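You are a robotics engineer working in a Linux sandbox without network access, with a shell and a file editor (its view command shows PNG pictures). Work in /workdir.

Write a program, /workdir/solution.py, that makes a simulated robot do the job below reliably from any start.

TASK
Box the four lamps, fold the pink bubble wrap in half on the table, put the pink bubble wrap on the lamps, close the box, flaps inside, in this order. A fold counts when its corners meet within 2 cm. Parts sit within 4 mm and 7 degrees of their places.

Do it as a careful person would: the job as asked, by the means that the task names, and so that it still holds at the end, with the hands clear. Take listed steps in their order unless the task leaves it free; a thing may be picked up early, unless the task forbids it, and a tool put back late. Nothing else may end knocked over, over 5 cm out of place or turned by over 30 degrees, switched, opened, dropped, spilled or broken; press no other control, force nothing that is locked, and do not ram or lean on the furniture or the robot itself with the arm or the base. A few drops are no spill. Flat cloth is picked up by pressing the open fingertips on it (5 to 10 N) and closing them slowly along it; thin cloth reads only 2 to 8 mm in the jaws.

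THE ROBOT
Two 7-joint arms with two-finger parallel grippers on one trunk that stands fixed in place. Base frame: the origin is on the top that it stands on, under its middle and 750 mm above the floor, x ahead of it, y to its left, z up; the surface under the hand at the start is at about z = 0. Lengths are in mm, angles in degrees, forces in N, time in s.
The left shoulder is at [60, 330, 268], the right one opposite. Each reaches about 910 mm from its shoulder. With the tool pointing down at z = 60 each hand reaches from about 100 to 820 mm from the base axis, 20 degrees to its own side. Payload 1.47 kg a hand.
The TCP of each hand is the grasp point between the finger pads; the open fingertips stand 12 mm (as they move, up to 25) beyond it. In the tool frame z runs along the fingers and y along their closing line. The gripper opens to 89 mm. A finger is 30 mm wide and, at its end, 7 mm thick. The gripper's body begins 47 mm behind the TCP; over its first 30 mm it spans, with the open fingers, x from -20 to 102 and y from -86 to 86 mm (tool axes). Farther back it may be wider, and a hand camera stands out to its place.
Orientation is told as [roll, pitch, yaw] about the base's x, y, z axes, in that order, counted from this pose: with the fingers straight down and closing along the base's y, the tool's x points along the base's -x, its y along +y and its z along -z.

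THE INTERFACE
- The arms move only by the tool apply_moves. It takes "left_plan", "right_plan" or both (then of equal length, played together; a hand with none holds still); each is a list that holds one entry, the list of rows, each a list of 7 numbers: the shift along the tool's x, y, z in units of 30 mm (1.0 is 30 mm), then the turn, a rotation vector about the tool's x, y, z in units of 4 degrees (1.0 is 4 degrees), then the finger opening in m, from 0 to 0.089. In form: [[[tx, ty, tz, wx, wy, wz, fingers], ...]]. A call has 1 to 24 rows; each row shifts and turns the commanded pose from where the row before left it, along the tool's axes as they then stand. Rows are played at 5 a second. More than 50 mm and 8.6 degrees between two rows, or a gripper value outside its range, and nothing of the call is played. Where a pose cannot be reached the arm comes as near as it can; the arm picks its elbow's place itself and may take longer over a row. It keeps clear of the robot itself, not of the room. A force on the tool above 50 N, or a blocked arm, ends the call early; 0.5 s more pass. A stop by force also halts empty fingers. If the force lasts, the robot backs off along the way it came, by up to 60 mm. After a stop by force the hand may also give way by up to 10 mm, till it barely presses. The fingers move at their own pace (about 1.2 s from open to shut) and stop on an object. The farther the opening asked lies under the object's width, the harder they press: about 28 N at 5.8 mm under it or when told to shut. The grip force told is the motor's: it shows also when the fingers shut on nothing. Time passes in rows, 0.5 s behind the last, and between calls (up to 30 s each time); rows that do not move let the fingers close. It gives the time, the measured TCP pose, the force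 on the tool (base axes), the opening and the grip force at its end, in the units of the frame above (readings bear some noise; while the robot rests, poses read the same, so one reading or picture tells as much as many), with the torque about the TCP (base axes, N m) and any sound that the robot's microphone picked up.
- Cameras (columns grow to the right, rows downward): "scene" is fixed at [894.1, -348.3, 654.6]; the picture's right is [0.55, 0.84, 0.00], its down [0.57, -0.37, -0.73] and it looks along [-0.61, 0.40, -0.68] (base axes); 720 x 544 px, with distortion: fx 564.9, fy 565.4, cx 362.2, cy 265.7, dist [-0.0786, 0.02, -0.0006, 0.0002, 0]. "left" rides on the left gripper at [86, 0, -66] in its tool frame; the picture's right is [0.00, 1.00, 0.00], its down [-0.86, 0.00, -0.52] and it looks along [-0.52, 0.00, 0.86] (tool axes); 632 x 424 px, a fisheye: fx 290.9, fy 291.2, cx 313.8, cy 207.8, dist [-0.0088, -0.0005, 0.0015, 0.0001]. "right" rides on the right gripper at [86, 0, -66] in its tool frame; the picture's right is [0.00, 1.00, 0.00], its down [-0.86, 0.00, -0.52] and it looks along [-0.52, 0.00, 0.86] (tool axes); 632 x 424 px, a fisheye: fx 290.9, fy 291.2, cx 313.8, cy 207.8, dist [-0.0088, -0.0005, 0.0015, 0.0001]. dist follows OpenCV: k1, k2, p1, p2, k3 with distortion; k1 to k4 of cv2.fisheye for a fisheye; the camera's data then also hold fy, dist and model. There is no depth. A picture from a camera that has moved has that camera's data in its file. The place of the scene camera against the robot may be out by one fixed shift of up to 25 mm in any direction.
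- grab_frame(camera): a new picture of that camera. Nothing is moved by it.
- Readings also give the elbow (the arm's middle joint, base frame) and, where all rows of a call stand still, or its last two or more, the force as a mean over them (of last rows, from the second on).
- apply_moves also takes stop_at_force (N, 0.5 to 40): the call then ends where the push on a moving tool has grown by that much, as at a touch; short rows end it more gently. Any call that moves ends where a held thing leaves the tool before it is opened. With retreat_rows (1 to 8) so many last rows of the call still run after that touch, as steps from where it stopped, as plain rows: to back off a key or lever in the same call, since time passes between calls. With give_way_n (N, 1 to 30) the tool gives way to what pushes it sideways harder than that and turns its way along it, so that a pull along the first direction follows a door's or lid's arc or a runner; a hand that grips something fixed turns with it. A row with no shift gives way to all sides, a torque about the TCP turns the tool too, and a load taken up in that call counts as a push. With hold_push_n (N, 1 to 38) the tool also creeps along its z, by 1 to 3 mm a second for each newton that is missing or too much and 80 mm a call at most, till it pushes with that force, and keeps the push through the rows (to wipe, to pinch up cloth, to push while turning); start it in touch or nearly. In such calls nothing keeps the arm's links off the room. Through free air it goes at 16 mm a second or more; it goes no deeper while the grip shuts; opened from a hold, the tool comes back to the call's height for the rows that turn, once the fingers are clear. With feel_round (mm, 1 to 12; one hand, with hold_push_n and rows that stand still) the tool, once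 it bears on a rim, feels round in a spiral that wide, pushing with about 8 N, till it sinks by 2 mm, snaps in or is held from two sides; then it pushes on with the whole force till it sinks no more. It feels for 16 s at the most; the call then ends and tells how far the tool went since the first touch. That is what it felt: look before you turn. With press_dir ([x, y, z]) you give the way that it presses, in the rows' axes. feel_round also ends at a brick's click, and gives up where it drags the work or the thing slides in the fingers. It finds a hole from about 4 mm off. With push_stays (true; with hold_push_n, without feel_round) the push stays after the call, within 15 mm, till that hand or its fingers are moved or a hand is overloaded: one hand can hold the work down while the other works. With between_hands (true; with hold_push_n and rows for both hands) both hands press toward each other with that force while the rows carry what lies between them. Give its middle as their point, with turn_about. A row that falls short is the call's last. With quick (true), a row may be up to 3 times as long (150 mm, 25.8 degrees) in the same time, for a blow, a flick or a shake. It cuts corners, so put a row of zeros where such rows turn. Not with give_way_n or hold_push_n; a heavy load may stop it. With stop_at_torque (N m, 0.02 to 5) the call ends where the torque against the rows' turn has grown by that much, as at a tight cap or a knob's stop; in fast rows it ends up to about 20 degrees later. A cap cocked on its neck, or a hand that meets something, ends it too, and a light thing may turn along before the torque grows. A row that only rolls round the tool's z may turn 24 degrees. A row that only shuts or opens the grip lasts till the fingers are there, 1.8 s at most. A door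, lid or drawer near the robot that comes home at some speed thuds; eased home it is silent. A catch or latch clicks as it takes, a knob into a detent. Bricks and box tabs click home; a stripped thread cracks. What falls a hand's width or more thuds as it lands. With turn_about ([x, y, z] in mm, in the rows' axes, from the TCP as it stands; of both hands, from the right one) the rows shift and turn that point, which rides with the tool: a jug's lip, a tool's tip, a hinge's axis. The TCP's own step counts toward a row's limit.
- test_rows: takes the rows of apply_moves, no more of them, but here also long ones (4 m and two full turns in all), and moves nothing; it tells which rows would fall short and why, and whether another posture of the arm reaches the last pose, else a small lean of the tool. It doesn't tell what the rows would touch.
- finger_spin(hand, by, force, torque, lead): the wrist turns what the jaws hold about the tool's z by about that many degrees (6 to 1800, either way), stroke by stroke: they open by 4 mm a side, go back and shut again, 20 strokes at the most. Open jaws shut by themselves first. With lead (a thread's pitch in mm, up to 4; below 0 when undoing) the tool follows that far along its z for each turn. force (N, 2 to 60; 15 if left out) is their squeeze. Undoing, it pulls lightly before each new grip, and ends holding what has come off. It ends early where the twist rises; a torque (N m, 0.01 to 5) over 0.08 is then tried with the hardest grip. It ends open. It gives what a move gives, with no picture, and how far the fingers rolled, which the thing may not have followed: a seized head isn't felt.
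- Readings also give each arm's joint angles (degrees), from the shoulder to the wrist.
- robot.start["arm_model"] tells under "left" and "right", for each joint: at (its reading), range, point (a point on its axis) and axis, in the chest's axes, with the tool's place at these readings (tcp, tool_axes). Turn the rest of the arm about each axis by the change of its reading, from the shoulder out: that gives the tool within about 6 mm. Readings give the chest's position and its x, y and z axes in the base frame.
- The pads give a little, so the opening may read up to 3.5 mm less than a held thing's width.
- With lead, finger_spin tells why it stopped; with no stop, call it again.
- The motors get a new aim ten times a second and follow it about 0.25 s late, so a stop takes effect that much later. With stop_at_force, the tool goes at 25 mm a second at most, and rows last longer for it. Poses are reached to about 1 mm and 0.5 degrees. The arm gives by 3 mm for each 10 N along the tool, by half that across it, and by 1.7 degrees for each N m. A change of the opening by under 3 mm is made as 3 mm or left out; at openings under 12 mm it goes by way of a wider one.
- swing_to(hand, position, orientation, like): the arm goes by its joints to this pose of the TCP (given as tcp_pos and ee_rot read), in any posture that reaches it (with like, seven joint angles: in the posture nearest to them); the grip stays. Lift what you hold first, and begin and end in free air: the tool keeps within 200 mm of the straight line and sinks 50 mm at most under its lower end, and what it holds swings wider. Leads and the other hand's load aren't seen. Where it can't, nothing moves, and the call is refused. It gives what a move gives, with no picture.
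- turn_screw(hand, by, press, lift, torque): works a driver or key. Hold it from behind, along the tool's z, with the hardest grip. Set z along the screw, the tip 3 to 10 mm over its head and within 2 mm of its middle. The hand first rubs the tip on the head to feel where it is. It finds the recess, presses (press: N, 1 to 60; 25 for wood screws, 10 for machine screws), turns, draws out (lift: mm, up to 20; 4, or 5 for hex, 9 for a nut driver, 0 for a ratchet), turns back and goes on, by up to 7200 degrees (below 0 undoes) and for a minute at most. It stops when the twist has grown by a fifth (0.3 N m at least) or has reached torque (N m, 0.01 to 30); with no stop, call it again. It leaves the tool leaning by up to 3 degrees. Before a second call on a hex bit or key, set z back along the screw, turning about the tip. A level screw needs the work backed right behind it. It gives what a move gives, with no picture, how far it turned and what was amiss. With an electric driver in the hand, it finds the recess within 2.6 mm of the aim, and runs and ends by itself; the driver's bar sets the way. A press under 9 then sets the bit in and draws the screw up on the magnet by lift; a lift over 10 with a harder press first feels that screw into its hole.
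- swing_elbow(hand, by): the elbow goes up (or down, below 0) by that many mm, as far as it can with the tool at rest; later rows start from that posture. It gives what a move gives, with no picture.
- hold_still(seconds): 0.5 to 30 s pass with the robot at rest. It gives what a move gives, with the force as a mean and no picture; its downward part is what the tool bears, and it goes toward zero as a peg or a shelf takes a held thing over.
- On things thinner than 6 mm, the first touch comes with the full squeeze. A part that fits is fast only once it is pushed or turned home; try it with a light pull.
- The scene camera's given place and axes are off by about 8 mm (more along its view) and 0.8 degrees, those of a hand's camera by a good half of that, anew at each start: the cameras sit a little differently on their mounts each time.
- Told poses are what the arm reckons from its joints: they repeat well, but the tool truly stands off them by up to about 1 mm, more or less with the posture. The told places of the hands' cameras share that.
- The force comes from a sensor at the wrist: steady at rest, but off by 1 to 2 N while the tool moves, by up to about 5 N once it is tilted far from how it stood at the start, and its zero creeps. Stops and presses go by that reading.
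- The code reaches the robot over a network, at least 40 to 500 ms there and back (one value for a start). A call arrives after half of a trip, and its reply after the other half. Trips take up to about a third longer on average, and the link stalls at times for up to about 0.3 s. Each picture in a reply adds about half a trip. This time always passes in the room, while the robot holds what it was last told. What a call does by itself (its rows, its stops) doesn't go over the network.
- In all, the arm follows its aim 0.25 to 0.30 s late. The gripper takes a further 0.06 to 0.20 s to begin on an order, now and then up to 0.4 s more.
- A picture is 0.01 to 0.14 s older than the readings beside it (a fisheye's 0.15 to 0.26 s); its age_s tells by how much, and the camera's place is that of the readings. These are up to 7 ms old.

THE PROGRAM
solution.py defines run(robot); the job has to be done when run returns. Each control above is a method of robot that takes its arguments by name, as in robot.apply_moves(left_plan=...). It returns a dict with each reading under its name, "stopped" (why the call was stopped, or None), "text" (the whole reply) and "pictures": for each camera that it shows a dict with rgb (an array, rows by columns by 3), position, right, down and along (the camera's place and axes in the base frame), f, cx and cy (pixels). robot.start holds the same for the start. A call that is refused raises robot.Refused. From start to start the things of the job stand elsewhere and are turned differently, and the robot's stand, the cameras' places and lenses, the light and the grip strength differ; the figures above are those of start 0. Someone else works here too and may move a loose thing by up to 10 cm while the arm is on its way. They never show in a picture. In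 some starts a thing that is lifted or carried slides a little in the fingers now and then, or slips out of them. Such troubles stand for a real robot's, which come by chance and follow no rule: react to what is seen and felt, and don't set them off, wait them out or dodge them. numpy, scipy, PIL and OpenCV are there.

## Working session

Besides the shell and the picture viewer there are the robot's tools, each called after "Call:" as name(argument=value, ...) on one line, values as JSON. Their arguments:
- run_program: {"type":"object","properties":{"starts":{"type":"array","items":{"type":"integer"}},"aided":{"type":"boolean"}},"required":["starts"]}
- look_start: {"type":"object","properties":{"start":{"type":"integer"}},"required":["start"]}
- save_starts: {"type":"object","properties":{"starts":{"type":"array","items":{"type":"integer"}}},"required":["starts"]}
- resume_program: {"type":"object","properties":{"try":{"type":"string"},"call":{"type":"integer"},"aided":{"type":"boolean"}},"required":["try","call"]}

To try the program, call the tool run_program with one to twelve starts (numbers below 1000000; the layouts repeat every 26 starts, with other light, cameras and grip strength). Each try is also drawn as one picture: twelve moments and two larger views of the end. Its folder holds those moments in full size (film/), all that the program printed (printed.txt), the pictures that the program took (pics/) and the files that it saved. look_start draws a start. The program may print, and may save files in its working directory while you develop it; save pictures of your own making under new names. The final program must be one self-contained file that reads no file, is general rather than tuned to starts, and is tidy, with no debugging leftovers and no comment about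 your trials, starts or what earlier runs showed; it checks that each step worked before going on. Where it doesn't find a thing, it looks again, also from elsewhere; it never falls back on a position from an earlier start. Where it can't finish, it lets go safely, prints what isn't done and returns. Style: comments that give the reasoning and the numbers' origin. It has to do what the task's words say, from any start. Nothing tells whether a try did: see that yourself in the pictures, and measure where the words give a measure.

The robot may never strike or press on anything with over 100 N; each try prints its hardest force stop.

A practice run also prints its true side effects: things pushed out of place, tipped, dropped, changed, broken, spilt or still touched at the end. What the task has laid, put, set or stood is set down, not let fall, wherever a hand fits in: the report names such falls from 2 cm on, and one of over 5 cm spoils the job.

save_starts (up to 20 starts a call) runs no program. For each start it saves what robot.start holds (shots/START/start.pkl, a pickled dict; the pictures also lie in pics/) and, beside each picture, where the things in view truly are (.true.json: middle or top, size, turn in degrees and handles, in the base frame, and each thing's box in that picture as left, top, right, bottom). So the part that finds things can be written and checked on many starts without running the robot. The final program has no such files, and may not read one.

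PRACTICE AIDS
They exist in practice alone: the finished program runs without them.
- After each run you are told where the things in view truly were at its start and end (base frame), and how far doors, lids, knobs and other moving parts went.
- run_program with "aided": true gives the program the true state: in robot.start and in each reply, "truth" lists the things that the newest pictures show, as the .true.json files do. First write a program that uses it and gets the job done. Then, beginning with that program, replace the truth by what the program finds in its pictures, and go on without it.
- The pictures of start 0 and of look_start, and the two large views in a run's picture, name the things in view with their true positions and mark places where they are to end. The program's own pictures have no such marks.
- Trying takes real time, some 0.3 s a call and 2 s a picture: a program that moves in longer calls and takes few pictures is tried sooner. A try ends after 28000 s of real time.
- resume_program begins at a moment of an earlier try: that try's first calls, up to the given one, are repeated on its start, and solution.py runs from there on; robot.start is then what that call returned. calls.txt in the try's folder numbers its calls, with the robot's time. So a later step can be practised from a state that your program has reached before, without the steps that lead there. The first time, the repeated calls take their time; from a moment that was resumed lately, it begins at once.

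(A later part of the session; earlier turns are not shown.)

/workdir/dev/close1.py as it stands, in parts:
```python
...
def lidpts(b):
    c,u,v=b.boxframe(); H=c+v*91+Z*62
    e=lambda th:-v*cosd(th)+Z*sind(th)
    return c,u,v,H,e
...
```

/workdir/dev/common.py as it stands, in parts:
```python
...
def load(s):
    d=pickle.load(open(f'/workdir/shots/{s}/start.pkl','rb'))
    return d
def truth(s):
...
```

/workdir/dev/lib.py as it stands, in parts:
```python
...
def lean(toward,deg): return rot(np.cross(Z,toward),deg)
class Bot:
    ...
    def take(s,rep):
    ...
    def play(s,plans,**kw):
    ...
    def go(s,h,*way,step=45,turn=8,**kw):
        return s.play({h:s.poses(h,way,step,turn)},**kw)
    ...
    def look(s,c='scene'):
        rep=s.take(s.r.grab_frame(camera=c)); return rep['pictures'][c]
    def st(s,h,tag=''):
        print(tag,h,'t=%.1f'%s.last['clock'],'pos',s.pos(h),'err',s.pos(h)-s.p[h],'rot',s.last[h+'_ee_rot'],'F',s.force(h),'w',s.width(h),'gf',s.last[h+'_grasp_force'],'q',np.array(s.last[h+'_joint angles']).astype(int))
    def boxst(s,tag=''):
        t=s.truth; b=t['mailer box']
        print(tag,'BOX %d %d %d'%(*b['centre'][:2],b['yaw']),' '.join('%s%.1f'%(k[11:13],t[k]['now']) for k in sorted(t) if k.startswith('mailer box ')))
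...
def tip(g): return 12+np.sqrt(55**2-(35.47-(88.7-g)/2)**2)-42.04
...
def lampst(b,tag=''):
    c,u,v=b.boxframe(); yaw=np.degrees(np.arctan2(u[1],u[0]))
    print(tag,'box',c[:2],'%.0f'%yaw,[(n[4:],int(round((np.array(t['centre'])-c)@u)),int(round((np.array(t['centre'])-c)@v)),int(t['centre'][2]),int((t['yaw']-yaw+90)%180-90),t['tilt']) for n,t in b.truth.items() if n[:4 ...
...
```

```bash
cd /workdir; cat dev/steps.py dev/close1.py dev/e12.py dev/mk.sh dev/mont.py dev/common.py
```

```text
PARK={'left':np.array([330,480,300.]),'right':np.array([330,-480,300.])}
def park(b,hs=('left','right')):
    b.play({h:b.poses(h,[(np.array([*b.p[h][:2],max(b.p[h][2],250)]),),(PARK[h],down(azim(h,PARK[h])+(120 if h=='left' else -120)))]) for h in hs})
def square(b):
    h='right'
    c,u,v=b.boxframe(); y0=b.truth['table']['top'][1]
    T=np.array([350,y0-245,0]); a0=heading(u); a1=-90
    def pose(cc,a,z):
        vv=np.array([-np.sin(np.radians(a)),np.cos(np.radians(a)),0]); return cc-vv*90+Z*z
    def cost(f): 
        r0=(a0+f-azim(h,pose(c,a0,0)))%360; r1=r0+(a1-a0)-(azim(h,pose(T,a1,0))-azim(h,pose(c,a0,0))); return max(abs(r0-180),abs(r1-180))
    f=min((0,180),key=cost); print('cost',cost(f))
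    b.go(h,(pose(c,a0,200),down(a0+f),30),(pose(c,a0,58),)); b.grip(h,0); b.st(h,'wall')
    n=int(abs(a1-a0)/6)+1
    b.go(h,(pose(T,a0,58),),*[(pose(T,a0+(a1-a0)*i/n,58),down(a0+f+(a1-a0)*i/n)) for i in range(1,n+1)],step=20)
    b.grip(h,30); b.go(h,(b.p[h]+Z*100,)); b.boxst('squared'); b.st(h)
def inner(b):
    h='right'
    for k,(du,dv) in enumerate(((1,0),(-1,0),(0,1),(0,-1))):
        c,u,v=b.boxframe(); R=down(easy(h,c,heading(v)))
        d=u*du+v*dv
        b.go(h,(c+Z*(130 if k==0 else 45),R,0),(c+d*50+Z*45,))
        if k==0:
            b.go(h,(c+d*50+Z*32,),); b.go(h,(c+d*50+Z*20,),step=2,stop_at_force=2); b.st(h,'floor'); b.go(h,(c+d*50+Z*45,))
        b.go(h,(c+d*(90 if du else 78)+Z*45,),step=8); c2,_,_=b.boxframe(); print('wall',du,dv,'tcp from centre %.1f'%((b.pos(h)-c2)@d),'moved %.1f'%((c2-c)@d))
    b.go(h,(c+Z*45,),(c+Z*150,))
def lamp(b,n,uu,zr=0,tipz=13):
    L=b.truth[n]; p=np.array(L['centre'],float); w=L['size'][0]; c,u,v=b.boxframe(); q=c+u*uu
    h=min(BASE,key=lambda h:max(np.linalg.norm((p-BASE[h])[:2]),np.linalg.norm(q-BASE[h])))
    o='left' if h=='right' else 'right'
    if np.linalg.norm(b.p[o]-PARK[o])>5: park(b,[o])
    b.go(h,([*b.p[h][:2],150],),([p[0],p[1],150],down(easy(h,p,L['yaw']+90)),w+14),([p[0],p[1],tipz+tip(w)],))
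    b.grip(h,0); wd=b.width(h)
    b.go(h,([p[0],p[1],130],),(q+Z*130,down(easy(h,q,heading(v)))),(q+Z*(tipz+tip(w)+62),))
    b.go(h,(q+Z*(tipz+tip(w)+4+zr),),step=5,stop_at_force=3); b.st(h,n); lampst(b)
    b.grip(h,wd+7); lampst(b,'open')
    b.go(h,(b.p[h]+Z*60,),step=15); lampst(b)
    return h
def spread(b,h,uu,g):
    c,u,v=b.boxframe(); q=c+u*uu
    b.go(h,(q+Z*95,None,0)); b.go(h,(q+Z*38,),step=6,stop_at_force=5); b.st(h,'in')
    b.go(h,(None,None,g,10)); b.st(h,'spread'); lampst(b); b.go(h,(None,None,g-8,2),(b.p[h]+Z*70,)); lampst(b)
def lamps(b):
    h=lamp(b,'lamp170',57); h=lamp(b,'lamp158',-57)
    spread(b,h,0,76)
    h=lamp(b,'lamp171',12)
    spread(b,h,-27,20)
    c,u,v=b.boxframe(); q=c-u*20
    b.go(h,(q+Z*95,None,20),(q+Z*38,),(None,None,37,6)); b.st(h,'spread'); lampst(b); b.go(h,(None,None,28,2),(b.p[h]+Z*70,)); lampst(b)
    h=lamp(b,'lamp134',-20,8)
    b.look(h)
def drag(b,T,z=71,h='right',a1=-90):
    c,u,v=b.boxframe(); T=np.array([*T,0.]); a0=heading(u)
    def pose(cc,a,z):
        vv=np.array([-np.sin(np.radians(a)),np.cos(np.radians(a)),0]); return cc-vv*90+Z*z
    def cost(f): 
        r0=(a0+f-azim(h,pose(c,a0,0)))%360; r1=r0+(a1-a0)-(azim(h,pose(T,a1,0))-azim(h,pose(c,a0,0))); return max(abs(r0-180),abs(r1-180))
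    f=min((0,180),key=cost)
    b.go(h,(pose(c,a0,160),down(a0+f),24),(pose(c,a0,z),)); b.grip(h,0); b.st(h,'wall')
    n=int(abs(a1-a0)/6)+1
    b.go(h,(pose(T,a0,z),),*[(pose(T,a0+(a1-a0)*i/n,z),down(a0+f+(a1-a0)*i/n)) for i in range(1,n+1)],step=20)
    b.grip(h,24); b.go(h,(b.p[h]+Z*100,)); b.boxst('dragged'); lampst(b)
def sind(a): return np.sin(np.radians(a))
def cosd(a): return np.cos(np.radians(a))
def flap(b,h,sg,end=-6,vv=-60,ln=40):
    c,u,v=b.boxframe(); o=u*sg; H=c+o*100+v*vv+Z*58
    R=lean(o,ln)@down(easy(h,H+o*100,heading(v)))
    def at(th,r=60):
        e=-o*cosd(th)+Z*sind(th); n=o*sind(th)+Z*cosd(th)
        # n points to the flap's outer face
        sup=7*abs(n@R[:,1])+max(0,(n@R[:,2]))*(74-r)/max(0.3,abs(e@R[:,2]))
        return H+e*r+n*(sup+1.5)-R[:,2]*tip(0)
    p=at(183)
    b.go(h,([*b.p[h][:2],max(b.p[h][2],170)],),(p+o*35+Z*120,R,0),(p+o*35,)); b.boxst('before')
    b.go(h,(p,),*[(at(t),) for t in range(170,80,-12)],step=15); b.boxst('mid'); b.st(h)
    b.go(h,*[(at(t),) for t in [*range(74,10,-12),5,end]],step=15); b.boxst('end'); b.st(h)
    b.go(h,(at(20),),(at(20)+Z*120+o*100,),step=20); b.boxst('free')
def lid(b,h,sg,ths,ln=35,r=140,first=True):
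    c,u,v=b.boxframe(); o=u*sg; H=c+o*84+v*91+Z*62
    R=lean(o,ln)@down(easy(h,H+o*100,heading(v)))
    def at(th):
        e=-v*cosd(th)+Z*sind(th); n=v*sind(th)+Z*cosd(th)
        pts=[R@np.array([x,y,0]) for x in(-15,15) for y in(-7,7)]
        pts+=[q-R[:,2]*(16-q@o)/sind(ln) for q in pts]
        return H+e*r+n*(1.5+max(-(q@n) for q in pts))-R[:,2]*tip(0)
    if first:
        p=at(185)
        b.go(h,([*b.p[h][:2],max(b.p[h][2],170)],),(p+o*35+Z*120,R,0),(p+o*35,),(p,)); b.boxst('before')
        t0=185
    else: t0=ths[0]
    for t1 in ths:
        b.go(h,*[(at(t),) for t in np.linspace(t0,t1,int(abs(t1-t0)/8)+2)[1:]],step=25,**({'stop_at_force':12} if t1<100 else {})); b.boxst('lid %d'%t1); print(b.force(h)); t0=t1
    return at
def lidpts(b):
    c,u,v=b.boxframe(); H=c+v*91+Z*62
    e=lambda th:-v*cosd(th)+Z*sind(th)
    return c,u,v,H,e
def raise_lid(b,h,over=128,top=105):
    c,u,v,H,e=lidpts(b); t=b.truth; th0=t['mailer box lid']['now']
    R0=down(easy(h,H+v*176,heading(u)))
    def at(th,phi,d=14):
        w=e(th-phi); R=rot(np.cross(Z,w),np.degrees(np.arccos(w[2])))@R0 if w[2]<0.9999 else R0
        return H+e(th)*176+w*(d+tip(0)),R
    p,R=at(th0,th0-90)
    b.go(h,([*b.p[h][:2],max(b.p[h][2],200)],),(p+Z*70+v*4,R,40),(p+v*4,),(p,None,0,6)); b.st(h,'tuck'); b.boxst()
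    b.go(h,*[at(th0,a) for a in np.linspace(th0-90,over,8)[1:]]); b.boxst('over'); b.st(h)
    b.go(h,*[at(t,a) for t,a in zip(np.linspace(th0,top,14),np.linspace(over,100,14))]); b.boxst('up'); b.st(h)
    b.grip(h,30); b.boxst('open'); b.go(h,(b.p[h]-b.R[h][:,2]*50,)); b.boxst('free')
def push_lid(b,h,ths,r=160):
    c,u,v,H,e=lidpts(b); t0=b.truth['mailer box lid']['now']+8
    R=down(easy(h,H,heading(u)))
    def at(th):
        n=-e(th-90)
        sup=7*abs(n@v)+max(0,n@-Z)*(176-r)/max(0.3,sind(th))
        return H+e(th)*r+n*(sup+1.5)+Z*tip(0)
    b.go(h,([*at(t0)[:2],250],R,0),(at(t0),)); b.boxst('behind'); b.st(h)
    for t1 in ths:
        b.go(h,*[(at(t),) for t in np.linspace(t0,t1,int(abs(t1-t0)/8)+2)[1:]],step=25); b.boxst('lid %d'%t1); print(b.force(h)); t0=t1
    return at
def shut(b,hold=45,ll=40,push=-83,r=153):
    c,u,v,H,e=lidpts(b); t=b.truth
    # right: flaps
    RR=lean(-v,hold)@down(easy('right',c-v*200,heading(v)))
    low=lambda R,g: (R[:,2]*tip(g)+R[:,0]*15*np.sign(-R[2,0]))   # lowest corner of the fingertip from the TCP
    lead=lambda R,g: (R[:,2]*tip(g)+R[:,0]*15*np.sign(R[2,0]))
    g=80; q=c-v*72-low(RR,g)
    RL=lean(v,ll)@down(easy('left',H+v*280,heading(u)))
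    zt=RL[:,2]; nr=-e(90+ll-90)
    def at(th):
        n=-e(th-90)
        if th>90+ll:
            t=H+e(th)*176+nr*10; t=t+zt*min(176-r,(t[2]-8)/-zt[2])
        else: t=H+e(th)*r+n*(7*abs(n@RL[:,1])+1.5)
        return t-zt*tip(0)
    p=at(195)
    swing(b,'right',q+Z*190,RR); swing(b,'left',p+v*60+Z*170,RL)
    b.play({'right':b.poses('right',[(q+Z*115,None,g)]),'left':b.poses('left',[(p+v*25-zt*100,None,0),(p+v*25,None,0,5),(p,None,0,2)])}); b.boxst('ready')
    b.go('right',(q+Z*68,),step=12); b.go('right',(q+Z*54,),step=3,stop_at_force=3); b.boxst('held'); b.st('right')
    t0=195
    for t1 in (130,70,35):
        b.go('left',*[(at(t),) for t in np.linspace(t0,t1,int(abs(t1-t0)/8)+2)[1:]],step=25); b.boxst('lid %d'%t1); print(b.force('left'),b.force('right')); t0=t1
    b.look()
    b.go('right',(b.p['right']+Z*6,),(b.p['right']+Z*8-v*60,),step=15); b.boxst('let go')
    c,u,v,H,e=lidpts(b)
    b.go('left',*[(at(t),) for t in (28,20,14,11.5)]); b.boxst('lid 11'); print(b.force('left'))
    q=c+Z*76-lead(RR,g)
    b.go('right',(q-v*110,),(q+v*push,),step=4); b.boxst('pushed'); b.st('right'); b.look('right')
    b.go('left',*[(at(t),) for t in (10,8.5,7,6)]); b.boxst('lid 6'); print(b.force('left'))
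    b.go('right',(q-v*130,),step=15); b.boxst('away')
    b.go('left',(at(-2),),step=3,stop_at_force=8); b.boxst('lid 0'); b.st('left'); print([l for l in b.rep['text'].split(chr(10)) if 'sound' in l or 'click' in l])
    b.go('left',(b.p['left']+Z*80,),step=20); b.boxst('free'); b.look('right'); b.look()
def run(robot):
    b=Bot(robot); b.look(); b.look('right'); b.boxst(); b.g['left']=0; b.g['right']=80
    c,u,v,H,e=lidpts(b); RR=b.R['right']; g=80
    lead=RR[:,2]*tip(g)+RR[:,0]*15*np.sign(RR[2,0])
    q=c+Z*73-lead; p=b.p['left'].copy(); RL=b.R['left']
    b.go('right',(q-v*135+Z*14,)); b.go('left',(p-Z*26,),step=6)
    while b.truth['mailer box tuck flap']['now']>24: b.go('left',(b.p['left']-Z*1,)); b.boxst()
    b.take(robot.hold_still(seconds=20)); b.go('left',(p,),step=6); b.boxst('bent')
    b.go('right',(q-v*112+Z*14,)); b.boxst()
    b.go('right',(q-v*98+Z*4,),(q-v*85,),step=5); b.boxst('pushed')
    R=[(q+v*a,RR,g) for a in (-85,-85,-85,-105,-125)]
    L=[(p-Z*a,RL,0) for a in (5,12,16,22,30)]
    b.play({'right':R,'left':L}); b.boxst('in')
    b.go('left',(p-Z*40,),step=2,stop_at_force=3); b.boxst('down'); p=b.p['left'].copy()
    for t in (0.5,10,20):
        b.take(robot.hold_still(seconds=t)); b.go('left',(p+Z*17,),step=4); b.boxst('after %d'%t); b.st('left'); b.take(robot.hold_still(seconds=2)); b.boxst(); b.go('left',(p,),step=4); b.boxst('dn'); b.st('left')
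    b.go('left',(p+Z*80,),step=8); b.boxst('free')
    b.look('right'); b.look('left'); b.look()
#!/bin/bash
cd /workdir/dev; cat lib.py "$@" > ../solution.py; python3 -m py_compile ../solution.py
import sys,glob,cv2,numpy as np,os
# usage: mont.py run first last [cam] [cols] [w] -> dev/a.png
run=sys.argv[1]; run=sorted(glob.glob('/workdir/runs/*'))[-1] if run=='last' else glob.glob(f'/workdir/runs/{run}*')[0]
fs=sorted(glob.glob(run+'/pics/*.png'))
a,b=int(sys.argv[2]),int(sys.argv[3]); cam=sys.argv[4] if len(sys.argv)>4 else 'all'
cols=int(sys.argv[5]) if len(sys.argv)>5 else 3; w=int(sys.argv[6]) if len(sys.argv)>6 else 560
if cam!='all': fs=[f for f in fs if any(c in os.path.basename(f) for c in cam.split(','))]
fs=fs[a:b or None] if a<0 else [f for f in fs if a<=int(os.path.basename(f).split('_')[0])<=b]
crop=[int(x) for x in sys.argv[7].split(',')] if len(sys.argv)>7 else None
ims=[]
for f in fs:
    im=cv2.imread(f)
    if crop: im=im[crop[1]:crop[3],crop[0]:crop[2]]
    im=(255*(im/255.)**0.75).astype(np.uint8)
    h=int(w*im.shape[0]/im.shape[1]); im=cv2.resize(im,(w,h),interpolation=cv2.INTER_AREA if w<im.shape[1] else cv2.INTER_CUBIC)
    cv2.putText(im,os.path.basename(f)[:-4],(4,16),0,0.55,(0,255,255),1); ims.append(im)
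H=max(i.shape[0] for i in ims); ims=[np.pad(i,((0,H-i.shape[0]),(0,0),(0,0))) for i in ims]
while len(ims)%cols: ims.append(np.zeros_like(ims[0]))
cv2.imwrite('/workdir/dev/a.png',np.vstack([np.hstack(ims[i:i+cols]) for i in range(0,len(ims),cols)])); print(run,len(fs))
import pickle, json, numpy as np, cv2
def load(s):
    d=pickle.load(open(f'/workdir/shots/{s}/start.pkl','rb'))
    return d
def truth(s):
    out={}; lamps=[]
    for c in ('scene','left','right'):
        for t in json.load(open(f'/workdir/shots/{s}/pics/000_{c}.true.json'))['things']:
            if 'wrapped lamp' in t['name']:
                if not any(l['centre']==t['centre'] for l in lamps): lamps.append(t)
            else: out.setdefault(t['name'],t)
    out['L']=sorted(lamps,key=lambda t:t['centre'][1])
    return out
```

```bash
cd /workdir; cat runs/024_start12/printed.txt | cut -c1-220; ls runs/024_start12; cat dev/e7.py; python3 -c "
import json
for t in json.load(open('shots/12/pics/000_scene.true.json'))['things']: print(json.dumps(t)[:420])
"
```

```text
 BOX 380 -154 0 le1.6 li12.4 ri1.6 tu72.7
 BOX 380 -154 0 le1.1 li1.8 ri1.1 tu45.0
 BOX 380 -154 0 le1.1 li1.4 ri1.1 tu37.6
 BOX 380 -154 0 le1.0 li1.1 ri1.0 tu29.7
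 BOX 380 -154 0 le1.0 li0.7 ri1.0 tu20.1
bent BOX 380 -154 0 le1.6 li12.3 ri1.6 tu40.5
 BOX 380 -154 0 le1.6 li12.3 ri1.6 tu40.5
pushed BOX 380 -153 0 le1.6 li12.2 ri1.6 tu95.0
in BOX 380 -153 0 le1.0 li0.5 ri1.0 tu87.6
down BOX 380 -153 0 le1.0 li-0.0 ri1.0 tu87.1
after 0 BOX 380 -153 0 le1.3 li6.5 ri1.3 tu91.7
 BOX 380 -153 0 le1.3 li6.5 ri1.3 tu91.7
after 10 BOX 380 -153 0 le1.3 li5.1 ri1.3 tu91.1
 BOX 380 -153 0 le1.3 li5.1 ri1.3 tu91.1
after 20 BOX 380 -153 0 le1.1 li1.4 ri1.1 tu88.4
 BOX 380 -153 0 le1.1 li1.4 ri1.1 tu88.4
free BOX 380 -153 0 le1.0 li0.1 ri1.0 tu87.2
 BOX 380 -153 0 le1.0 li0.1 ri1.0 tu87.2
 BOX 380 -153 0 le1.0 li0.1 ri1.0 tu87.2
 BOX 380 -153 0 le1.0 li0.1 ri1.0 tu87.2
calls.txt
film
film.png
pics
printed.txt
solution.py
def pinch(b,h,p,R,g,n=12):
    b.go(h,([p[0],p[1],100],R,g),([p[0],p[1],tip(g)+12],))
    b.go(h,([p[0],p[1],tip(g)-5],),step=3,stop_at_force=3)
    b.go(h,(None,None,g,1),(None,None,0,n),(None,None,0,2),hold_push_n=7)
    print('pinched',b.width(h),b.last[h+'_grasp_force'])
def run(robot):
    b=Bot(robot); h='left'
    psi,g={1022:(5,40),755:(10,40),866:(7,60)}[int(robot.start['pictures']['scene']['position'][0])]
    W=np.array(b.truth['pink bubble wrap']['own_corners'])
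    p=W.mean(0)
    b.play({'right':b.poses('right',[([330,-300,300],down(0))]),h:b.poses(h,[([p[0],p[1],200],down(psi),g)])})
    pinch(b,h,p,down(psi),g); wst(b,psi)
    b.go(h,(b.p[h]+Z*180,down(0)),step=20); wst(b)
    R=rot([1,0,0],-45)@down(0)
    def tcp(y,z): return np.array([p[0],p[1]+y,z])-R[:,2]*24
    b.go(h,(tcp(-20,170),R),step=15,turn=6); wst(b)
    b.go(h,*[(tcp(y,z),) for y,z in ((30,120),(80,70),(120,35),(145,12))],step=12); wst(b)
    b.grip(h,25); b.go(h,(b.p[h]-R[:,2]*40,),(b.p[h]+Z*120,down(0)),step=15); b.look(h); wst(b,'released')
    W=np.array(b.truth['pink bubble wrap']['own_corners'])
    p=W.mean(0)+[0,65,0]
    pinch(b,h,p,down(0),50); wst(b)
    b.go(h,(b.p[h]+Z*100,),step=20); wst(b)
    b.go(h,(b.p[h]-Z*92,),step=20); b.grip(h,50); b.go(h,(b.p[h]+Z*100,),step=20); b.look(h); wst(b)
{"name": "mailer box", "centre": [466.0, -271.0, 30.0], "size": [200.0, 182.0, 60.0], "yaw": 76.0, "tilt": 0, "foot_top_z": [0.0, 60.0], "box": [251, 287, 420, 426]}
{"name": "long wrapped lamp", "centre": [325.0, 148.0, 21.0], "size": [51.0, 170.0, 42.0], "yaw": -92.0, "tilt": 0, "foot_top_z": [0.0, 42.0], "box": [385, 206, 459, 246]}
{"name": "short wrapped lamp", "centre": [341.0, 75.0, 21.0], "size": [44.0, 134.0, 42.0], "yaw": -95.0, "tilt": 0, "foot_top_z": [0.0, 42.0], "box": [378, 224, 436, 262]}
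{"name": "long wrapped lamp", "centre": [318.0, 11.0, 21.0], "size": [40.0, 171.0, 42.0], "yaw": -89.0, "tilt": 0, "foot_top_z": [0.0, 42.0], "box": [340, 232, 413, 273]}
{"name": "long wrapped lamp", "centre": [225.0, -91.0, 21.0], "size": [51.0, 158.0, 42.0], "yaw": -67.0, "tilt": 0, "foot_top_z": [0.0, 42.0], "box": [299, 242, 347, 273]}
{"name": "pink bubble wrap", "centre": [540.0, 15.0, 2.0], "corners": [[622.0, -140.0, 2.0], [623.0, 170.0, 2.0], [458.0, 170.0, 2.0], [457.0, -140.0, 3.0]], "top_z": 3.0, "own_corners": [[458.0, 170.0, 2.0], [457.0, -140.0, 3.0], [622.0, -140.0, 2.0], [623.0, 170.0, 2.0]], "lies_open": 1.0, "box": [389, 249, 552, 364]}
{"name": "table", "top": [350.0, -50.0, 0.0], "size": [1460.0, 800.0], "yaw": -90.0}
{"name": "lamps", "top": [466.0, -271.0, 45.0], "size": [190.0, 172.0], "yaw": 76.0}
{"name": "mailer box right flap", "centre": [497.0, -142.0, 76.0], "handles": [[506.0, -114.0, 90.0]], "moves": "turns", "axis": [-0.97, 0.25, 0.0], "pivot": [491.0, -174.0, 58.0], "now": 152.1, "shut_open": [0.0, 180.0], "box": [355, 260, 451, 341]}
{"name": "mailer box lid", "centre": [292.0, -226.0, 60.0], "handles": [[213.0, -206.0, 58.0]], "moves": "turns", "axis": [-0.25, -0.97, 0.0], "pivot": [378.0, -249.0, 62.0], "now": 180.9, "shut_open": [0.0, 180.0], "box": [204, 243, 354, 330]}
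{"name": "white weighing tray", "centre": [295.0, 258.0, 13.0], "size": [100.0, 200.0, 25.0], "yaw": -90.0, "tilt": 0, "foot_top_z": [0.0, 25.0], "box": [392, 179, 488, 231]}
{"name": "mailer box left flap", "centre": [430.0, -403.0, 58.0], "handles": [[424.0, -436.0, 57.0]], "moves": "turns", "axis": [0.97, -0.25, 0.0], "pivot": [441.0, -368.0, 58.0], "now": 180.1, "shut_open": [0.0, 180.0], "box": [207, 332, 307, 417]}
{"name": "mailer box tuck flap", "centre": [201.0, -204.0, 74.0], "handles": [[198.0, -202.0, 80.0]], "moves": "turns", "axis": [0.25, 0.97, 0.0], "pivot": [207.0, -205.0, 60.0], "now": 68.0, "shut_open": [90.0, 0.0], "box": [202, 231, 300, 278]}
{"name": "marker pen", "centre": [460.0, 370.0, 9.0], "size": [135.0, 20.0, 18.0], "yaw": -70.0, "tilt": 0, "foot_top_z": [0.0, 18.0], "box": [520, 194, 539, 228]}
{"name": "green pass sticker", "centre": [350.0, 358.0, 1.0], "size": [36.0, 36.0, 0.0], "yaw": -70.0, "tilt": 0, "foot_top_z": [1.0, 1.0], "box": [476, 197, 492, 204]}
{"name": "green pass sticker", "centre": [300.0, 355.0, 1.0], "size": [36.0, 36.0, 0.0], "yaw": -80.0, "tilt": 0, "foot_top_z": [1.0, 1.0], "box": [458, 191, 473, 197]}
```

View /workdir/start0/pics/000_scene.png

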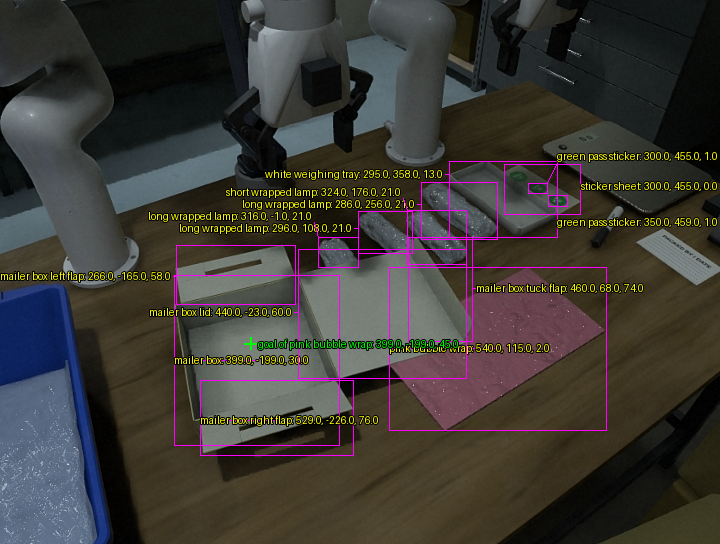

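```bash
cd /workdir; for r in 022 023 025 026 027; do echo == $r; cut -c1-200 runs/${r}_start12/printed.txt | head -60; done; cat dev/e11.py
```

```text
== 022
 BOX [380.0, -153.0, 30.0] 0.0 0 {'tuck flap': 87.1, 'lid': -0.0, 'right flap': 1.0}
5 z86.6 L0.8 T87.9 F[0.34, -0.07, 0.12]
9 z90.6 L2.3 T89.2 F[0.33, -0.15, -0.05]
13 z95.1 L4.0 T90.4 F[0.32, -0.15, -0.05]
17 z98.4 L5.3 T91.1 F[0.32, -0.34, -0.04]
13 z95.3 L4.1 T90.5 F[0.39, -0.25, 0.18]
9 z91.0 L2.4 T89.3 F[0.4, -0.29, 0.21]
5 z86.6 L0.8 T87.9 F[0.42, -0.26, 0.16]
9 z91.1 L2.4 T89.3 F[0.37, -0.35, -0.07]
13 z94.5 L3.8 T90.3 F[0.36, -0.23, -0.15]
17 z98.7 L5.4 T91.2 F[0.47, -0.13, -0.16]
21 z102.9 L7.0 T91.8 F[0.38, -0.16, -0.09]
26 z107.6 L8.7 T92.2 F[0.27, -0.35, -0.05]
32 z114.0 L11.0 T76.0 F[0.26, -0.28, -0.19]
45 z126.9 L15.7 T76.0 F[0.27, -0.41, -0.18]
60 z141.9 L20.3 T75.9 F[0.29, -0.33, -0.16]
90 z172.0 L20.3 T75.9 F[0.4, -0.29, -0.08]
45 z126.9 L15.7 T75.9 F[0.26, -0.22, 0.02]
32 z114.2 L11.1 T75.8 F[0.28, -0.3, 0.09]
90 z171.4 L20.3 T75.8 F[0.39, -0.19, -0.31]
== 023
 BOX [380.0, -154.0, 30.0] 0.0 0 {'tuck flap': 72.7, 'lid': 12.4, 'left flap': 1.6, 'right flap': 1.6}
 BOX [380.0, -154.0, 30.0] 0.0 0 {'tuck flap': 72.6, 'lid': 12.4, 'left flap': 1.6, 'right flap': 1.6}
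in BOX [380.0, -153.0, 30.0] 0.0 0 {'tuck flap': 87.7, 'lid': 0.5, 'left flap': 1.0, 'right flap': 1.0}
down BOX [380.0, -154.0, 30.0] 0.0 0 {'tuck flap': 87.1, 'lid': -0.0, 'left flap': 1.0, 'right flap': 1.0}
after 0 BOX [380.0, -154.0, 30.0] 0.0 0 {'tuck flap': 91.7, 'lid': 6.5, 'left flap': 1.3, 'right flap': 1.3}
 BOX [380.0, -154.0, 30.0] 0.0 0 {'tuck flap': 91.7, 'lid': 6.6, 'left flap': 1.3, 'right flap': 1.3}
after 10 BOX [380.0, -153.0, 30.0] 0.0 0 {'tuck flap': 91.7, 'lid': 6.4, 'left flap': 1.3, 'right flap': 1.3}
 BOX [380.0, -153.0, 30.0] 0.0 0 {'tuck flap': 91.8, 'lid': 6.7, 'left flap': 1.3, 'right flap': 1.3}
after 20 BOX [380.0, -153.0, 30.0] 0.0 0 {'tuck flap': 91.7, 'lid': 6.6, 'left flap': 1.3, 'right flap': 1.3}
 BOX [380.0, -153.0, 30.0] 0.0 0 {'tuck flap': 91.7, 'lid': 6.5, 'left flap': 1.3, 'right flap': 1.3}
free BOX [380.0, -153.0, 30.0] 0.0 0 {'tuck flap': 76.6, 'lid': 19.1, 'left flap': 2.0, 'right flap': 2.0}
 BOX [380.0, -153.0, 30.0] 0.0 0 {'tuck flap': 76.6, 'lid': 19.1, 'left flap': 2.0, 'right flap': 2.0}
 BOX [380.0, -153.0, 30.0] 0.0 0 {'tuck flap': 76.6, 'lid': 19.1, 'left flap': 2.0, 'right flap': 2.0}
 BOX [380.0, -153.0, 30.0] 0.0 0 {'tuck flap': 76.6, 'lid': 19.1, 'left flap': 2.0, 'right flap': 2.0}
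== 025
 BOX 380 -154 0 le1.6 li12.4 ri1.6 tu72.7
flat BOX 380 -154 0 le1.0 li0.1 ri1.0 tu-0.0
 left t=180.5 pos [ 379.4 -196.6   84.4] err [0. 0. 0.] rot [40.1, 0.0, -180.0] F [0.6 0.  1.4] w 0.0 gf 22.8 q [ 27  31  33 116  59   7  -5]
[ 379.4 -196.8  116.3]
bent BOX 380 -154 0 le1.6 li12.3 ri1.6 tu25.2
 BOX 380 -154 0 le1.6 li12.3 ri1.6 tu25.2
in BOX 380 -149 0 le1.0 li0.5 ri1.0 tu8.1
down BOX 380 -149 0 le1.0 li0.1 ri1.0 tu0.0
 left t=186.8 pos [ 379.6 -196.8   84.7] err [0. 0. 0.] rot [40.1, 0.0, -180.0] F [ 0.5 -0.2  0.7] w 0.0 gf 22.8 q [ 27  31  33 116  59   7  -5]
after 20 BOX 380 -149 0 le1.0 li5.2 ri1.3 tu21.4
after 10 BOX 380 -149 0 le1.0 li5.2 ri1.3 tu21.4
after 10 BOX 380 -149 0 le1.0 li5.3 ri1.3 tu21.6
after 10 BOX 380 -149 0 le1.0 li5.3 ri1.3 tu21.5
free BOX 380 -149 0 le1.0 li18.9 ri2.0 tu22.1
 BOX 380 -149 0 le2.0 li18.9 ri2.0 tu22.1
 BOX 380 -149 0 le2.0 li18.9 ri2.0 tu22.1
 BOX 380 -149 0 le2.0 li18.9 ri2.0 tu22.1
 BOX 380 -149 0 le2.0 li18.9 ri2.0 tu22.1
 BOX 380 -149 0 le2.0 li18.9 ri2.0 tu22.1
== 026
 BOX 380 -154 0 le1.6 li12.4 ri1.6 tu72.7
flat BOX 380 -154 0 le1.0 li0.1 ri1.0 tu-0.0
bent BOX 380 -154 0 le1.6 li12.1 ri1.6 tu22.0
(-110, 106) BOX 380 -154 0 le1.6 li12.1 ri1.6 tu22.0
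[-0.1  0.  -0.3]
(-104, 103) BOX 380 -154 0 le1.6 li12.1 ri1.6 tu22.0
[0.  0.  0.1]
(-102, 95) BOX 380 -154 0 le1.6 li12.1 ri1.6 tu38.4
[ 0.2  0.3 -0.1]
(-99, 88) BOX 380 -154 0 le1.6 li12.1 ri1.6 tu50.6
[ 0.2  0.  -0.1]
(-94, 81) BOX 380 -154 0 le1.6 li11.7 ri1.6 tu66.3
[-0.1 -0.1 -0.1]
(-89, 76) BOX 380 -154 0 le1.6 li11.4 ri1.6 tu84.2
[ 0.2 -0.1  0. ]
in BOX 380 -153 0 le1.0 li0.5 ri1.0 tu87.6
down BOX 380 -153 0 le1.0 li-0.0 ri1.0 tu87.1
after 1 BOX 380 -153 0 le1.0 li5.2 ri1.3 tu91.1
after 5 BOX 380 -152 0 le1.0 li5.1 ri1.3 tu91.1
after 5 BOX 380 -152 0 le1.0 li5.2 ri1.3 tu91.1
after 5 BOX 380 -152 0 le1.0 li5.0 ri1.2 tu91.0
after 10 BOX 380 -152 0 le1.0 li5.1 ri1.3 tu91.1
after 10 BOX 380 -152 0 le1.0 li5.2 ri1.3 tu91.1
after 10 BOX 380 -152 0 le1.0 li5.4 ri1.3 tu91.2
after 20 BOX 380 -152 0 le1.0 li5.4 ri1.3 tu91.2
after 30 BOX 380 -152 0 le1.0 li5.3 ri1.3 tu91.2
after 30 BOX 380 -152 0 le1.0 li5.2 ri1.3 tu91.1
after 1 BOX 380 -152 0 le1.0 li5.2 ri1.3 tu91.1
after 1 BOX 380 -152 0 le1.0 li5.1 ri1.3 tu91.1
free BOX 380 -152 0 le1.0 li19.0 ri2.0 tu56.2
 BOX 380 -152 0 le1.0 li19.0 ri2.0 tu56.2
 BOX 380 -152 0 le1.0 li19.0 ri2.0 tu56.2
== 027
 BOX 380 -154 0 le1.6 li12.4 ri1.6 tu72.7
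 BOX 380 -154 0 le1.1 li1.8 ri1.1 tu45.0
 BOX 380 -154 0 le1.1 li1.4 ri1.1 tu37.6
 BOX 380 -154 0 le1.0 li1.1 ri1.0 tu29.7
 BOX 380 -154 0 le1.0 li0.7 ri1.0 tu20.1
bent BOX 380 -154 0 le1.6 li12.3 ri1.6 tu40.5
 BOX 380 -154 0 le1.6 li12.3 ri1.6 tu40.5
  HEARD thud 206.8
pushed BOX 380 -153 0 le1.6 li12.2 ri1.6 tu95.0
  HEARD thud 208.5
in BOX 380 -153 0 le1.0 li0.5 ri1.0 tu87.6
down BOX 380 -153 0 le1.0 li-0.0 ri1.0 tu87.1
after 0 BOX 380 -153 0 le1.3 li6.5 ri1.3 tu91.7
 left t=212.6 pos [ 379.7 -196.7  101.4] err [-0.1  0.4  0. ] rot [40.0, 0.0, -180.0] F [ 0.4 -0.2 -0.1] w 0.0 gf 22.9 q [ 28  28  32 117  57   9  -1]
 BOX 380 -153 0 le1.3 li6.5 ri1.3 tu91.7
  HEARD thud 216.8
dn BOX 380 -153 0 le1.0 li0.0 ri1.0 tu87.1
 left t=216.8 pos [ 379.8 -197.    84.6] err [0.  0.1 0.2] rot [40.1, 0.0, -180.0] F [ 0.4 -0.2  0.3] w 0.0 gf 22.5 q [ 27  31  33 116  59   7  -5]
after 10 BOX 380 -153 0 le1.3 li5.1 ri1.3 tu91.1
 left t=229.0 pos [ 379.5 -197.2  101.4] err [-0.3 -0.1  0. ] rot [40.0, 0.0, -180.0] F [ 0.1 -0.3 -0.3] w 0.0 gf 22.4 q [ 28  28  32 117  57   9  -1]
 BOX 380 -153 0 le1.3 li5.1 ri1.3 tu91.1
  HEARD thud 233.2
dn BOX 380 -153 0 le1.0 li-0.0 ri1.0 tu87.1
 left t=233.2 pos [ 379.1 -197.2   84.6] err [-0.7 -0.1  0.2] rot [40.1, 0.0, -180.0] F [ 0.2 -0.3  0.4] w 0.0 gf 22.7 q [ 27  31  34 116  59   7  -5]
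after 20 BOX 380 -153 0 le1.1 li1.4 ri1.1 tu88.4
 left t=255.4 pos [ 379.8 -197.3  101.2] err [ 0.  -0.2 -0.2] rot [40.0, 0.0, -180.0] F [ 0.3 -0.3 -0.3] w 0.0 gf 22.6 q [ 28  28  32 117  57   9  -1]
 BOX 380 -153 0 le1.1 li1.4 ri1.1 tu88.4
dn BOX 380 -153 0 le1.0 li0.1 ri1.0 tu87.2
 left t=259.7 pos [ 379.7 -197.    84.9] err [-0.1  0.1  0.5] rot [40.1, 0.0, -180.0] F [ 0.3 -0.2  0.2] w 0.0 gf 22.7 q [ 27  31  34 116  59   7  -5]
free BOX 380 -153 0 le1.0 li0.1 ri1.0 tu87.2
def run(robot):
    b=Bot(robot); b.look(); b.look('right'); b.boxst(); b.g['left']=0; b.g['right']=80
    c,u,v,H,e=lidpts(b); RR=lean(-v,10)@b.R['right']; g=80
    lead=RR[:,2]*tip(g)+RR[:,0]*15*np.sign(RR[2,0])
    Q=lambda vv,z: c+v*vv+Z*z-lead
    p=b.p['left'].copy(); RL=b.R['left']
    b.go('right',(Q(-135,106),RR)); b.go('left',(p-Z*22,),step=6)
    b.go('left',(p-Z*40,),step=2,stop_at_force=6); b.boxst('flat')
    b.take(robot.hold_still(seconds=15))
    b.go('left',(p,),step=12); b.boxst('bent'); b.look('right')
    for w in ((-110,106),(-104,103),(-102,95),(-99,88),(-94,81),(-89,76)):
        b.go('right',(Q(*w),),step=5); b.boxst(w); print(b.force('right'))
    R=[(Q(a,z),RR,g) for a,z in ((-84,73),(-84,73),(-84,73),(-84,73),(-105,73),(-125,73))]
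    L=[(p-Z*a,RL,0) for a in (0,5,12,16,22,30)]
    b.play({'right':R,'left':L}); b.boxst('in'); b.look('right')
    b.go('left',(p-Z*40,),step=2,stop_at_force=3); b.boxst('down'); p=b.p['left'].copy()
    for t in (1,5,5,5,10,10,10,20,30,30,1,1):
        b.take(robot.hold_still(seconds=t)); b.go('left',(p+Z*14,),step=7); b.boxst('after %d'%t); b.go('left',(p,),step=7)
    b.go('left',(p+Z*80,),step=8); b.boxst('free'); b.look('right')
    for i in range(2): b.take(robot.hold_still(seconds=30)); b.boxst()
```

```bash
cd /workdir; cat > dev/e13.py <<'E'
def run(robot):
    b=Bot(robot); b.look(); b.look('right'); b.boxst(); b.g['left']=0; b.g['right']=80
    c,u,v,H,e=lidpts(b); RR=lean(-v,10)@b.R['right']; g=80
    lead=RR[:,2]*tip(g)+RR[:,0]*15*np.sign(RR[2,0])
    Q=lambda vv,z: c+v*vv+Z*z-lead
    p=b.p['left'].copy(); RL=b.R['left']
    hold=lambda t:b.take(robot.hold_still(seconds=t))
    b.go('right',(Q(-135,106),RR))
    for k in range(4):
        b.go('left',(p-Z*22,),step=6)
        b.go('left',(p-Z*40,),step=2,stop_at_force=2); b.boxst('flat')
        b.go('left',(p,),step=12); b.boxst('bent')
        if k==1:
            for t in (5,10): hold(t); b.boxst('  wait')
        b.go('right',*[(Q(*w),) for w in ((-110,106),(-104,103),(-102,95),(-99,88),(-94,81),(-89,76),(-85,73))],step=8); b.boxst('pushed')
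        b.go('right',(Q(-125,73),),(Q(-135,106),),step=15); b.boxst('let go')
        if k==1:
            for t in (5,10): hold(t); b.boxst('  wait')
            b.go('right',(Q(-115,85),),(Q(-94,78),),(Q(-85,73),),step=8); b.boxst('pushed'); hold(20)
            b.go('right',(Q(-125,73),),(Q(-135,106),),step=15); b.boxst('let go after 20')
            hold(10); b.boxst('  wait')
        c,u,v,H,e=lidpts(b)
E
dev/mk.sh steps.py close1.py e13.py
```

```text
(no output)
```

Call:
resume_program(try="runs/018_start12", call=85, aided=true)

```text
start 12: the program ran to its end; ended at 283 s after 31 calls; force stops 0; side effects: box lid is still touched; picture: runs/028_start12/film.png
truly, at the start (base frame, mm): mailer box middle [466.0, -271.0, 30.0], turned 76.0 degrees; long wrapped lamp middle [325.0, 148.0, 21.0], turned -92.0 degrees; short wrapped lamp middle [341.0, 75.0, 21.0], turned -95.0 degrees; long wrapped lamp middle [318.0, 11.0, 21.0], turned -89.0 degrees; long wrapped lamp middle [225.0, -91.0, 21.0], turned -67.0 degrees; pink bubble wrap middle [540.0, 15.0, 2.0], its own corners [[458.0, 170.0, 2.0], [457.0, -140.0, 3.0], [622.0, -140.0, 2.0], [623.0, 170.0, 2.0]], 100% lying open; table top [350.0, -50.0, 0.0], turned -90.0 degrees; lamps top [466.0, -271.0, 45.0], turned 76.0 degrees; mailer box right flap middle [497.0, -142.0, 76.0], turned to 152.1 degrees (shut 0.0, open 180.0); mailer box lid middle [292.0, -226.0, 60.0], turned to 180.9 degrees (shut 0.0, open 180.0); white weighing tray middle [295.0, 258.0, 13.0], turned -90.0 degrees; mailer box left flap middle [430.0, -403.0, 58.0], turned to 180.1 degrees (shut 0.0, open 180.0); mailer box tuck flap middle [201.0, -204.0, 74.0], turned to 68.0 degrees (shut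 90.0, open 0.0); marker pen middle [460.0, 370.0, 9.0], turned -70.0 degrees; green pass sticker middle [350.0, 358.0, 1.0], turned -70.0 degrees; green pass sticker middle [300.0, 355.0, 1.0], turned -80.0 degrees
truly, at the end (base frame, mm): mailer box middle [381.0, -151.0, 30.0], turned 0.0 degrees; long wrapped lamp middle [453.0, -151.0, 24.0], turned 2.0 degrees; pink bubble wrap middle [568.0, 24.0, 2.0], its own corners [[455.0, 159.0, 2.0], [520.0, -144.0, 3.0], [681.0, -110.0, 2.0], [617.0, 193.0, 2.0]], 100% lying open; mailer box tuck flap middle [380.0, -245.0, 88.0], turned to 52.2 degrees (shut 90.0, open 0.0); mailer box lid middle [381.0, -147.0, 80.0], turned to 12.0 degrees (shut 0.0, open 180.0); mailer box left flap middle [318.0, -149.0, 59.0], turned to 1.6 degrees (shut 0.0, open 180.0); mailer box right flap middle [443.0, -149.0, 59.0], turned to 1.6 degrees (shut 0.0, open 180.0); blue bin middle [399.0, -632.0, 65.0], turned -96.0 degrees; large bubble wrap sheet middle [411.0, -634.0, 24.0], its own corners [[285.0, -523.0, 43.0], [255.0, -714.0, 37.0], [549.0, -744.0, 39.0], [559.0, -552.0, 39.0]], 89% lying open; small bubble wrap sheet middle [407.0, -632.0, 10.0], its own corners [[272.0, -531.0, 10.0], [254.0, -702.0, 10.0], [542.0, -733.0, 10.0], [560.0, -562.0, 10.0]], 100% lying open; small bubble wrap sheet middle [417.0, -634.0, 15.0], its own corners [[281.0, -535.0, 15.0], [265.0, -706.0, 15.0], [553.0, -734.0, 14.0], [570.0, -562.0, 15.0]], 100% lying open; small bubble wrap sheet middle [399.0, -633.0, 5.0], its own corners [[262.0, -535.0, 5.0], [247.0, -706.0, 6.0], [536.0, -732.0, 5.0], [551.0, -561.0, 5.0]], 100% lying open
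truly, parts that move: mailer box right flap turns from 0 (shut) to 180 (open) degrees: 152.1 at the start, 1 to 152.1 on the way, 1.6 at the end; mailer box lid turns from 0 (shut) to 180 (open) degrees: 180.9 at the start, 0.1 to 180.9 on the way, 12 at the end; mailer box left flap turns from 0 (shut) to 180 (open) degrees: 180.1 at the start, 1 to 180.1 on the way, 1.6 at the end; mailer box tuck flap turns from 90 (shut) to 0 (open) degrees: 68 at the start, -0 to 95 on the way, 52.2 at the end
 BOX 380 -154 0 le1.6 li12.4 ri1.6 tu72.7
  HEARD thud 180.5
flat BOX 380 -154 0 le1.0 li0.1 ri1.0 tu-0.0
bent BOX 380 -154 0 le1.6 li12.3 ri1.6 tu25.5
  HEARD thud 184.8
pushed BOX 380 -153 0 le1.6 li11.6 ri1.6 tu95.0
  HEARD thud 186.6
let go BOX 380 -153 0 le1.6 li12.2 ri1.6 tu51.3
flat BOX 380 -153 0 le1.0 li0.1 ri1.0 tu-0.0
bent BOX 380 -153 0 le1.6 li12.2 ri1.6 tu26.1
  wait BOX 380 -153 0 le1.6 li12.4 ri1.6 tu26.2
  wait BOX 380 -153 0 le1.6 li12.4 ri1.6 tu26.4
  HEARD thud 210.5
pushed BOX 380 -153 0 le1.6 li11.5 ri1.6 tu95.0
  HEARD thud 212.3
let go BOX 380 -152 0 le1.6 li12.3 ri1.6 tu51.8
  wait BOX 380 -152 0 le1.6 li12.3 ri1.6 tu51.7
  wait BOX 380 -152 0 le1.6 li12.3 ri1.6 tu51.6
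  HEARD thud 230.9
pushed BOX 380 -152 0 le1.6 li12.1 ri1.6 tu95.0
  HEARD thud 253.4
let go after 20 BOX 380 -152 0 le1.6 li12.3 ri1.6 tu59.9
  wait BOX 380 -152 0 le1.6 li12.3 ri1.6 tu59.7
  HEARD thud 267.4
flat BOX 380 -152 0 le1.0 li0.1 ri1.0 tu-0.0
bent BOX 380 -152 0 le1.6 li12.1 ri1.6 tu26.7
  HEARD thud 271.7
pushed BOX 381 -152 0 le1.6 li10.9 ri1.6 tu95.0
  HEARD thud 273.6
let go BOX 381 -152 0 le1.6 li12.0 ri1.6 tu52.2
flat BOX 381 -152 0 le1.0 li0.1 ri1.0 tu-0.0
bent BOX 381 -152 0 le1.6 li12.0 ri1.6 tu27.1
  HEARD thud 281.3
pushed BOX 381 -151 0 le1.6 li11.0 ri1.6 tu95.0
  HEARD thud 283.1
let go BOX 381 -151 0 le1.6 li12.0 ri1.6 tu52.2
```

```bash
cd /workdir; cat > dev/e14.py <<'E'
def run(robot):
    b=Bot(robot); b.look(); b.look('right'); b.boxst(); lampst(b); b.g['left']=0; b.g['right']=80
    c,u,v,H,e=lidpts(b); RR=b.R['right']; g=80
    lead=RR[:,2]*tip(g)+RR[:,0]*15*np.sign(RR[2,0])
    q=c+Z*73-lead; p=b.p['left'].copy(); RL=b.R['left']
    b.go('right',(q-v*135+Z*14,)); b.go('left',(p-Z*26,),step=6)
    while b.truth['mailer box tuck flap']['now']>24: b.go('left',(b.p['left']-Z*1,))
    b.take(robot.hold_still(seconds=20)); b.go('left',(p,),step=6); b.boxst('bent')
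    b.go('right',(q-v*112+Z*14,)); b.boxst()
    b.go('right',(q-v*98+Z*4,),(q-v*85,),step=5); b.boxst('pushed')
    R=[(q+v*a,RR,g) for a in (-85,-85,-85,-105,-125)]
    L=[(p-Z*a,RL,0) for a in (5,12,16,22,30)]
    b.play({'right':R,'left':L}); b.boxst('in')
    b.go('left',(p-Z*40,),step=2,stop_at_force=3); b.boxst('down'); p=b.p['left'].copy(); b.st('left')
    for t in (20,20): b.take(robot.hold_still(seconds=t))
    b.st('left')
    for z in (2,4,6,9,12,15,18,21,24,28,40,80):
        b.go('left',(p+Z*z,),step=4); b.boxst('z%d'%z)
    b.look('right'); lampst(b)
    print(json.dumps(b.truth['mailer box lid']))
E
dev/mk.sh steps.py close1.py e14.py
```

```text
(no output)
```

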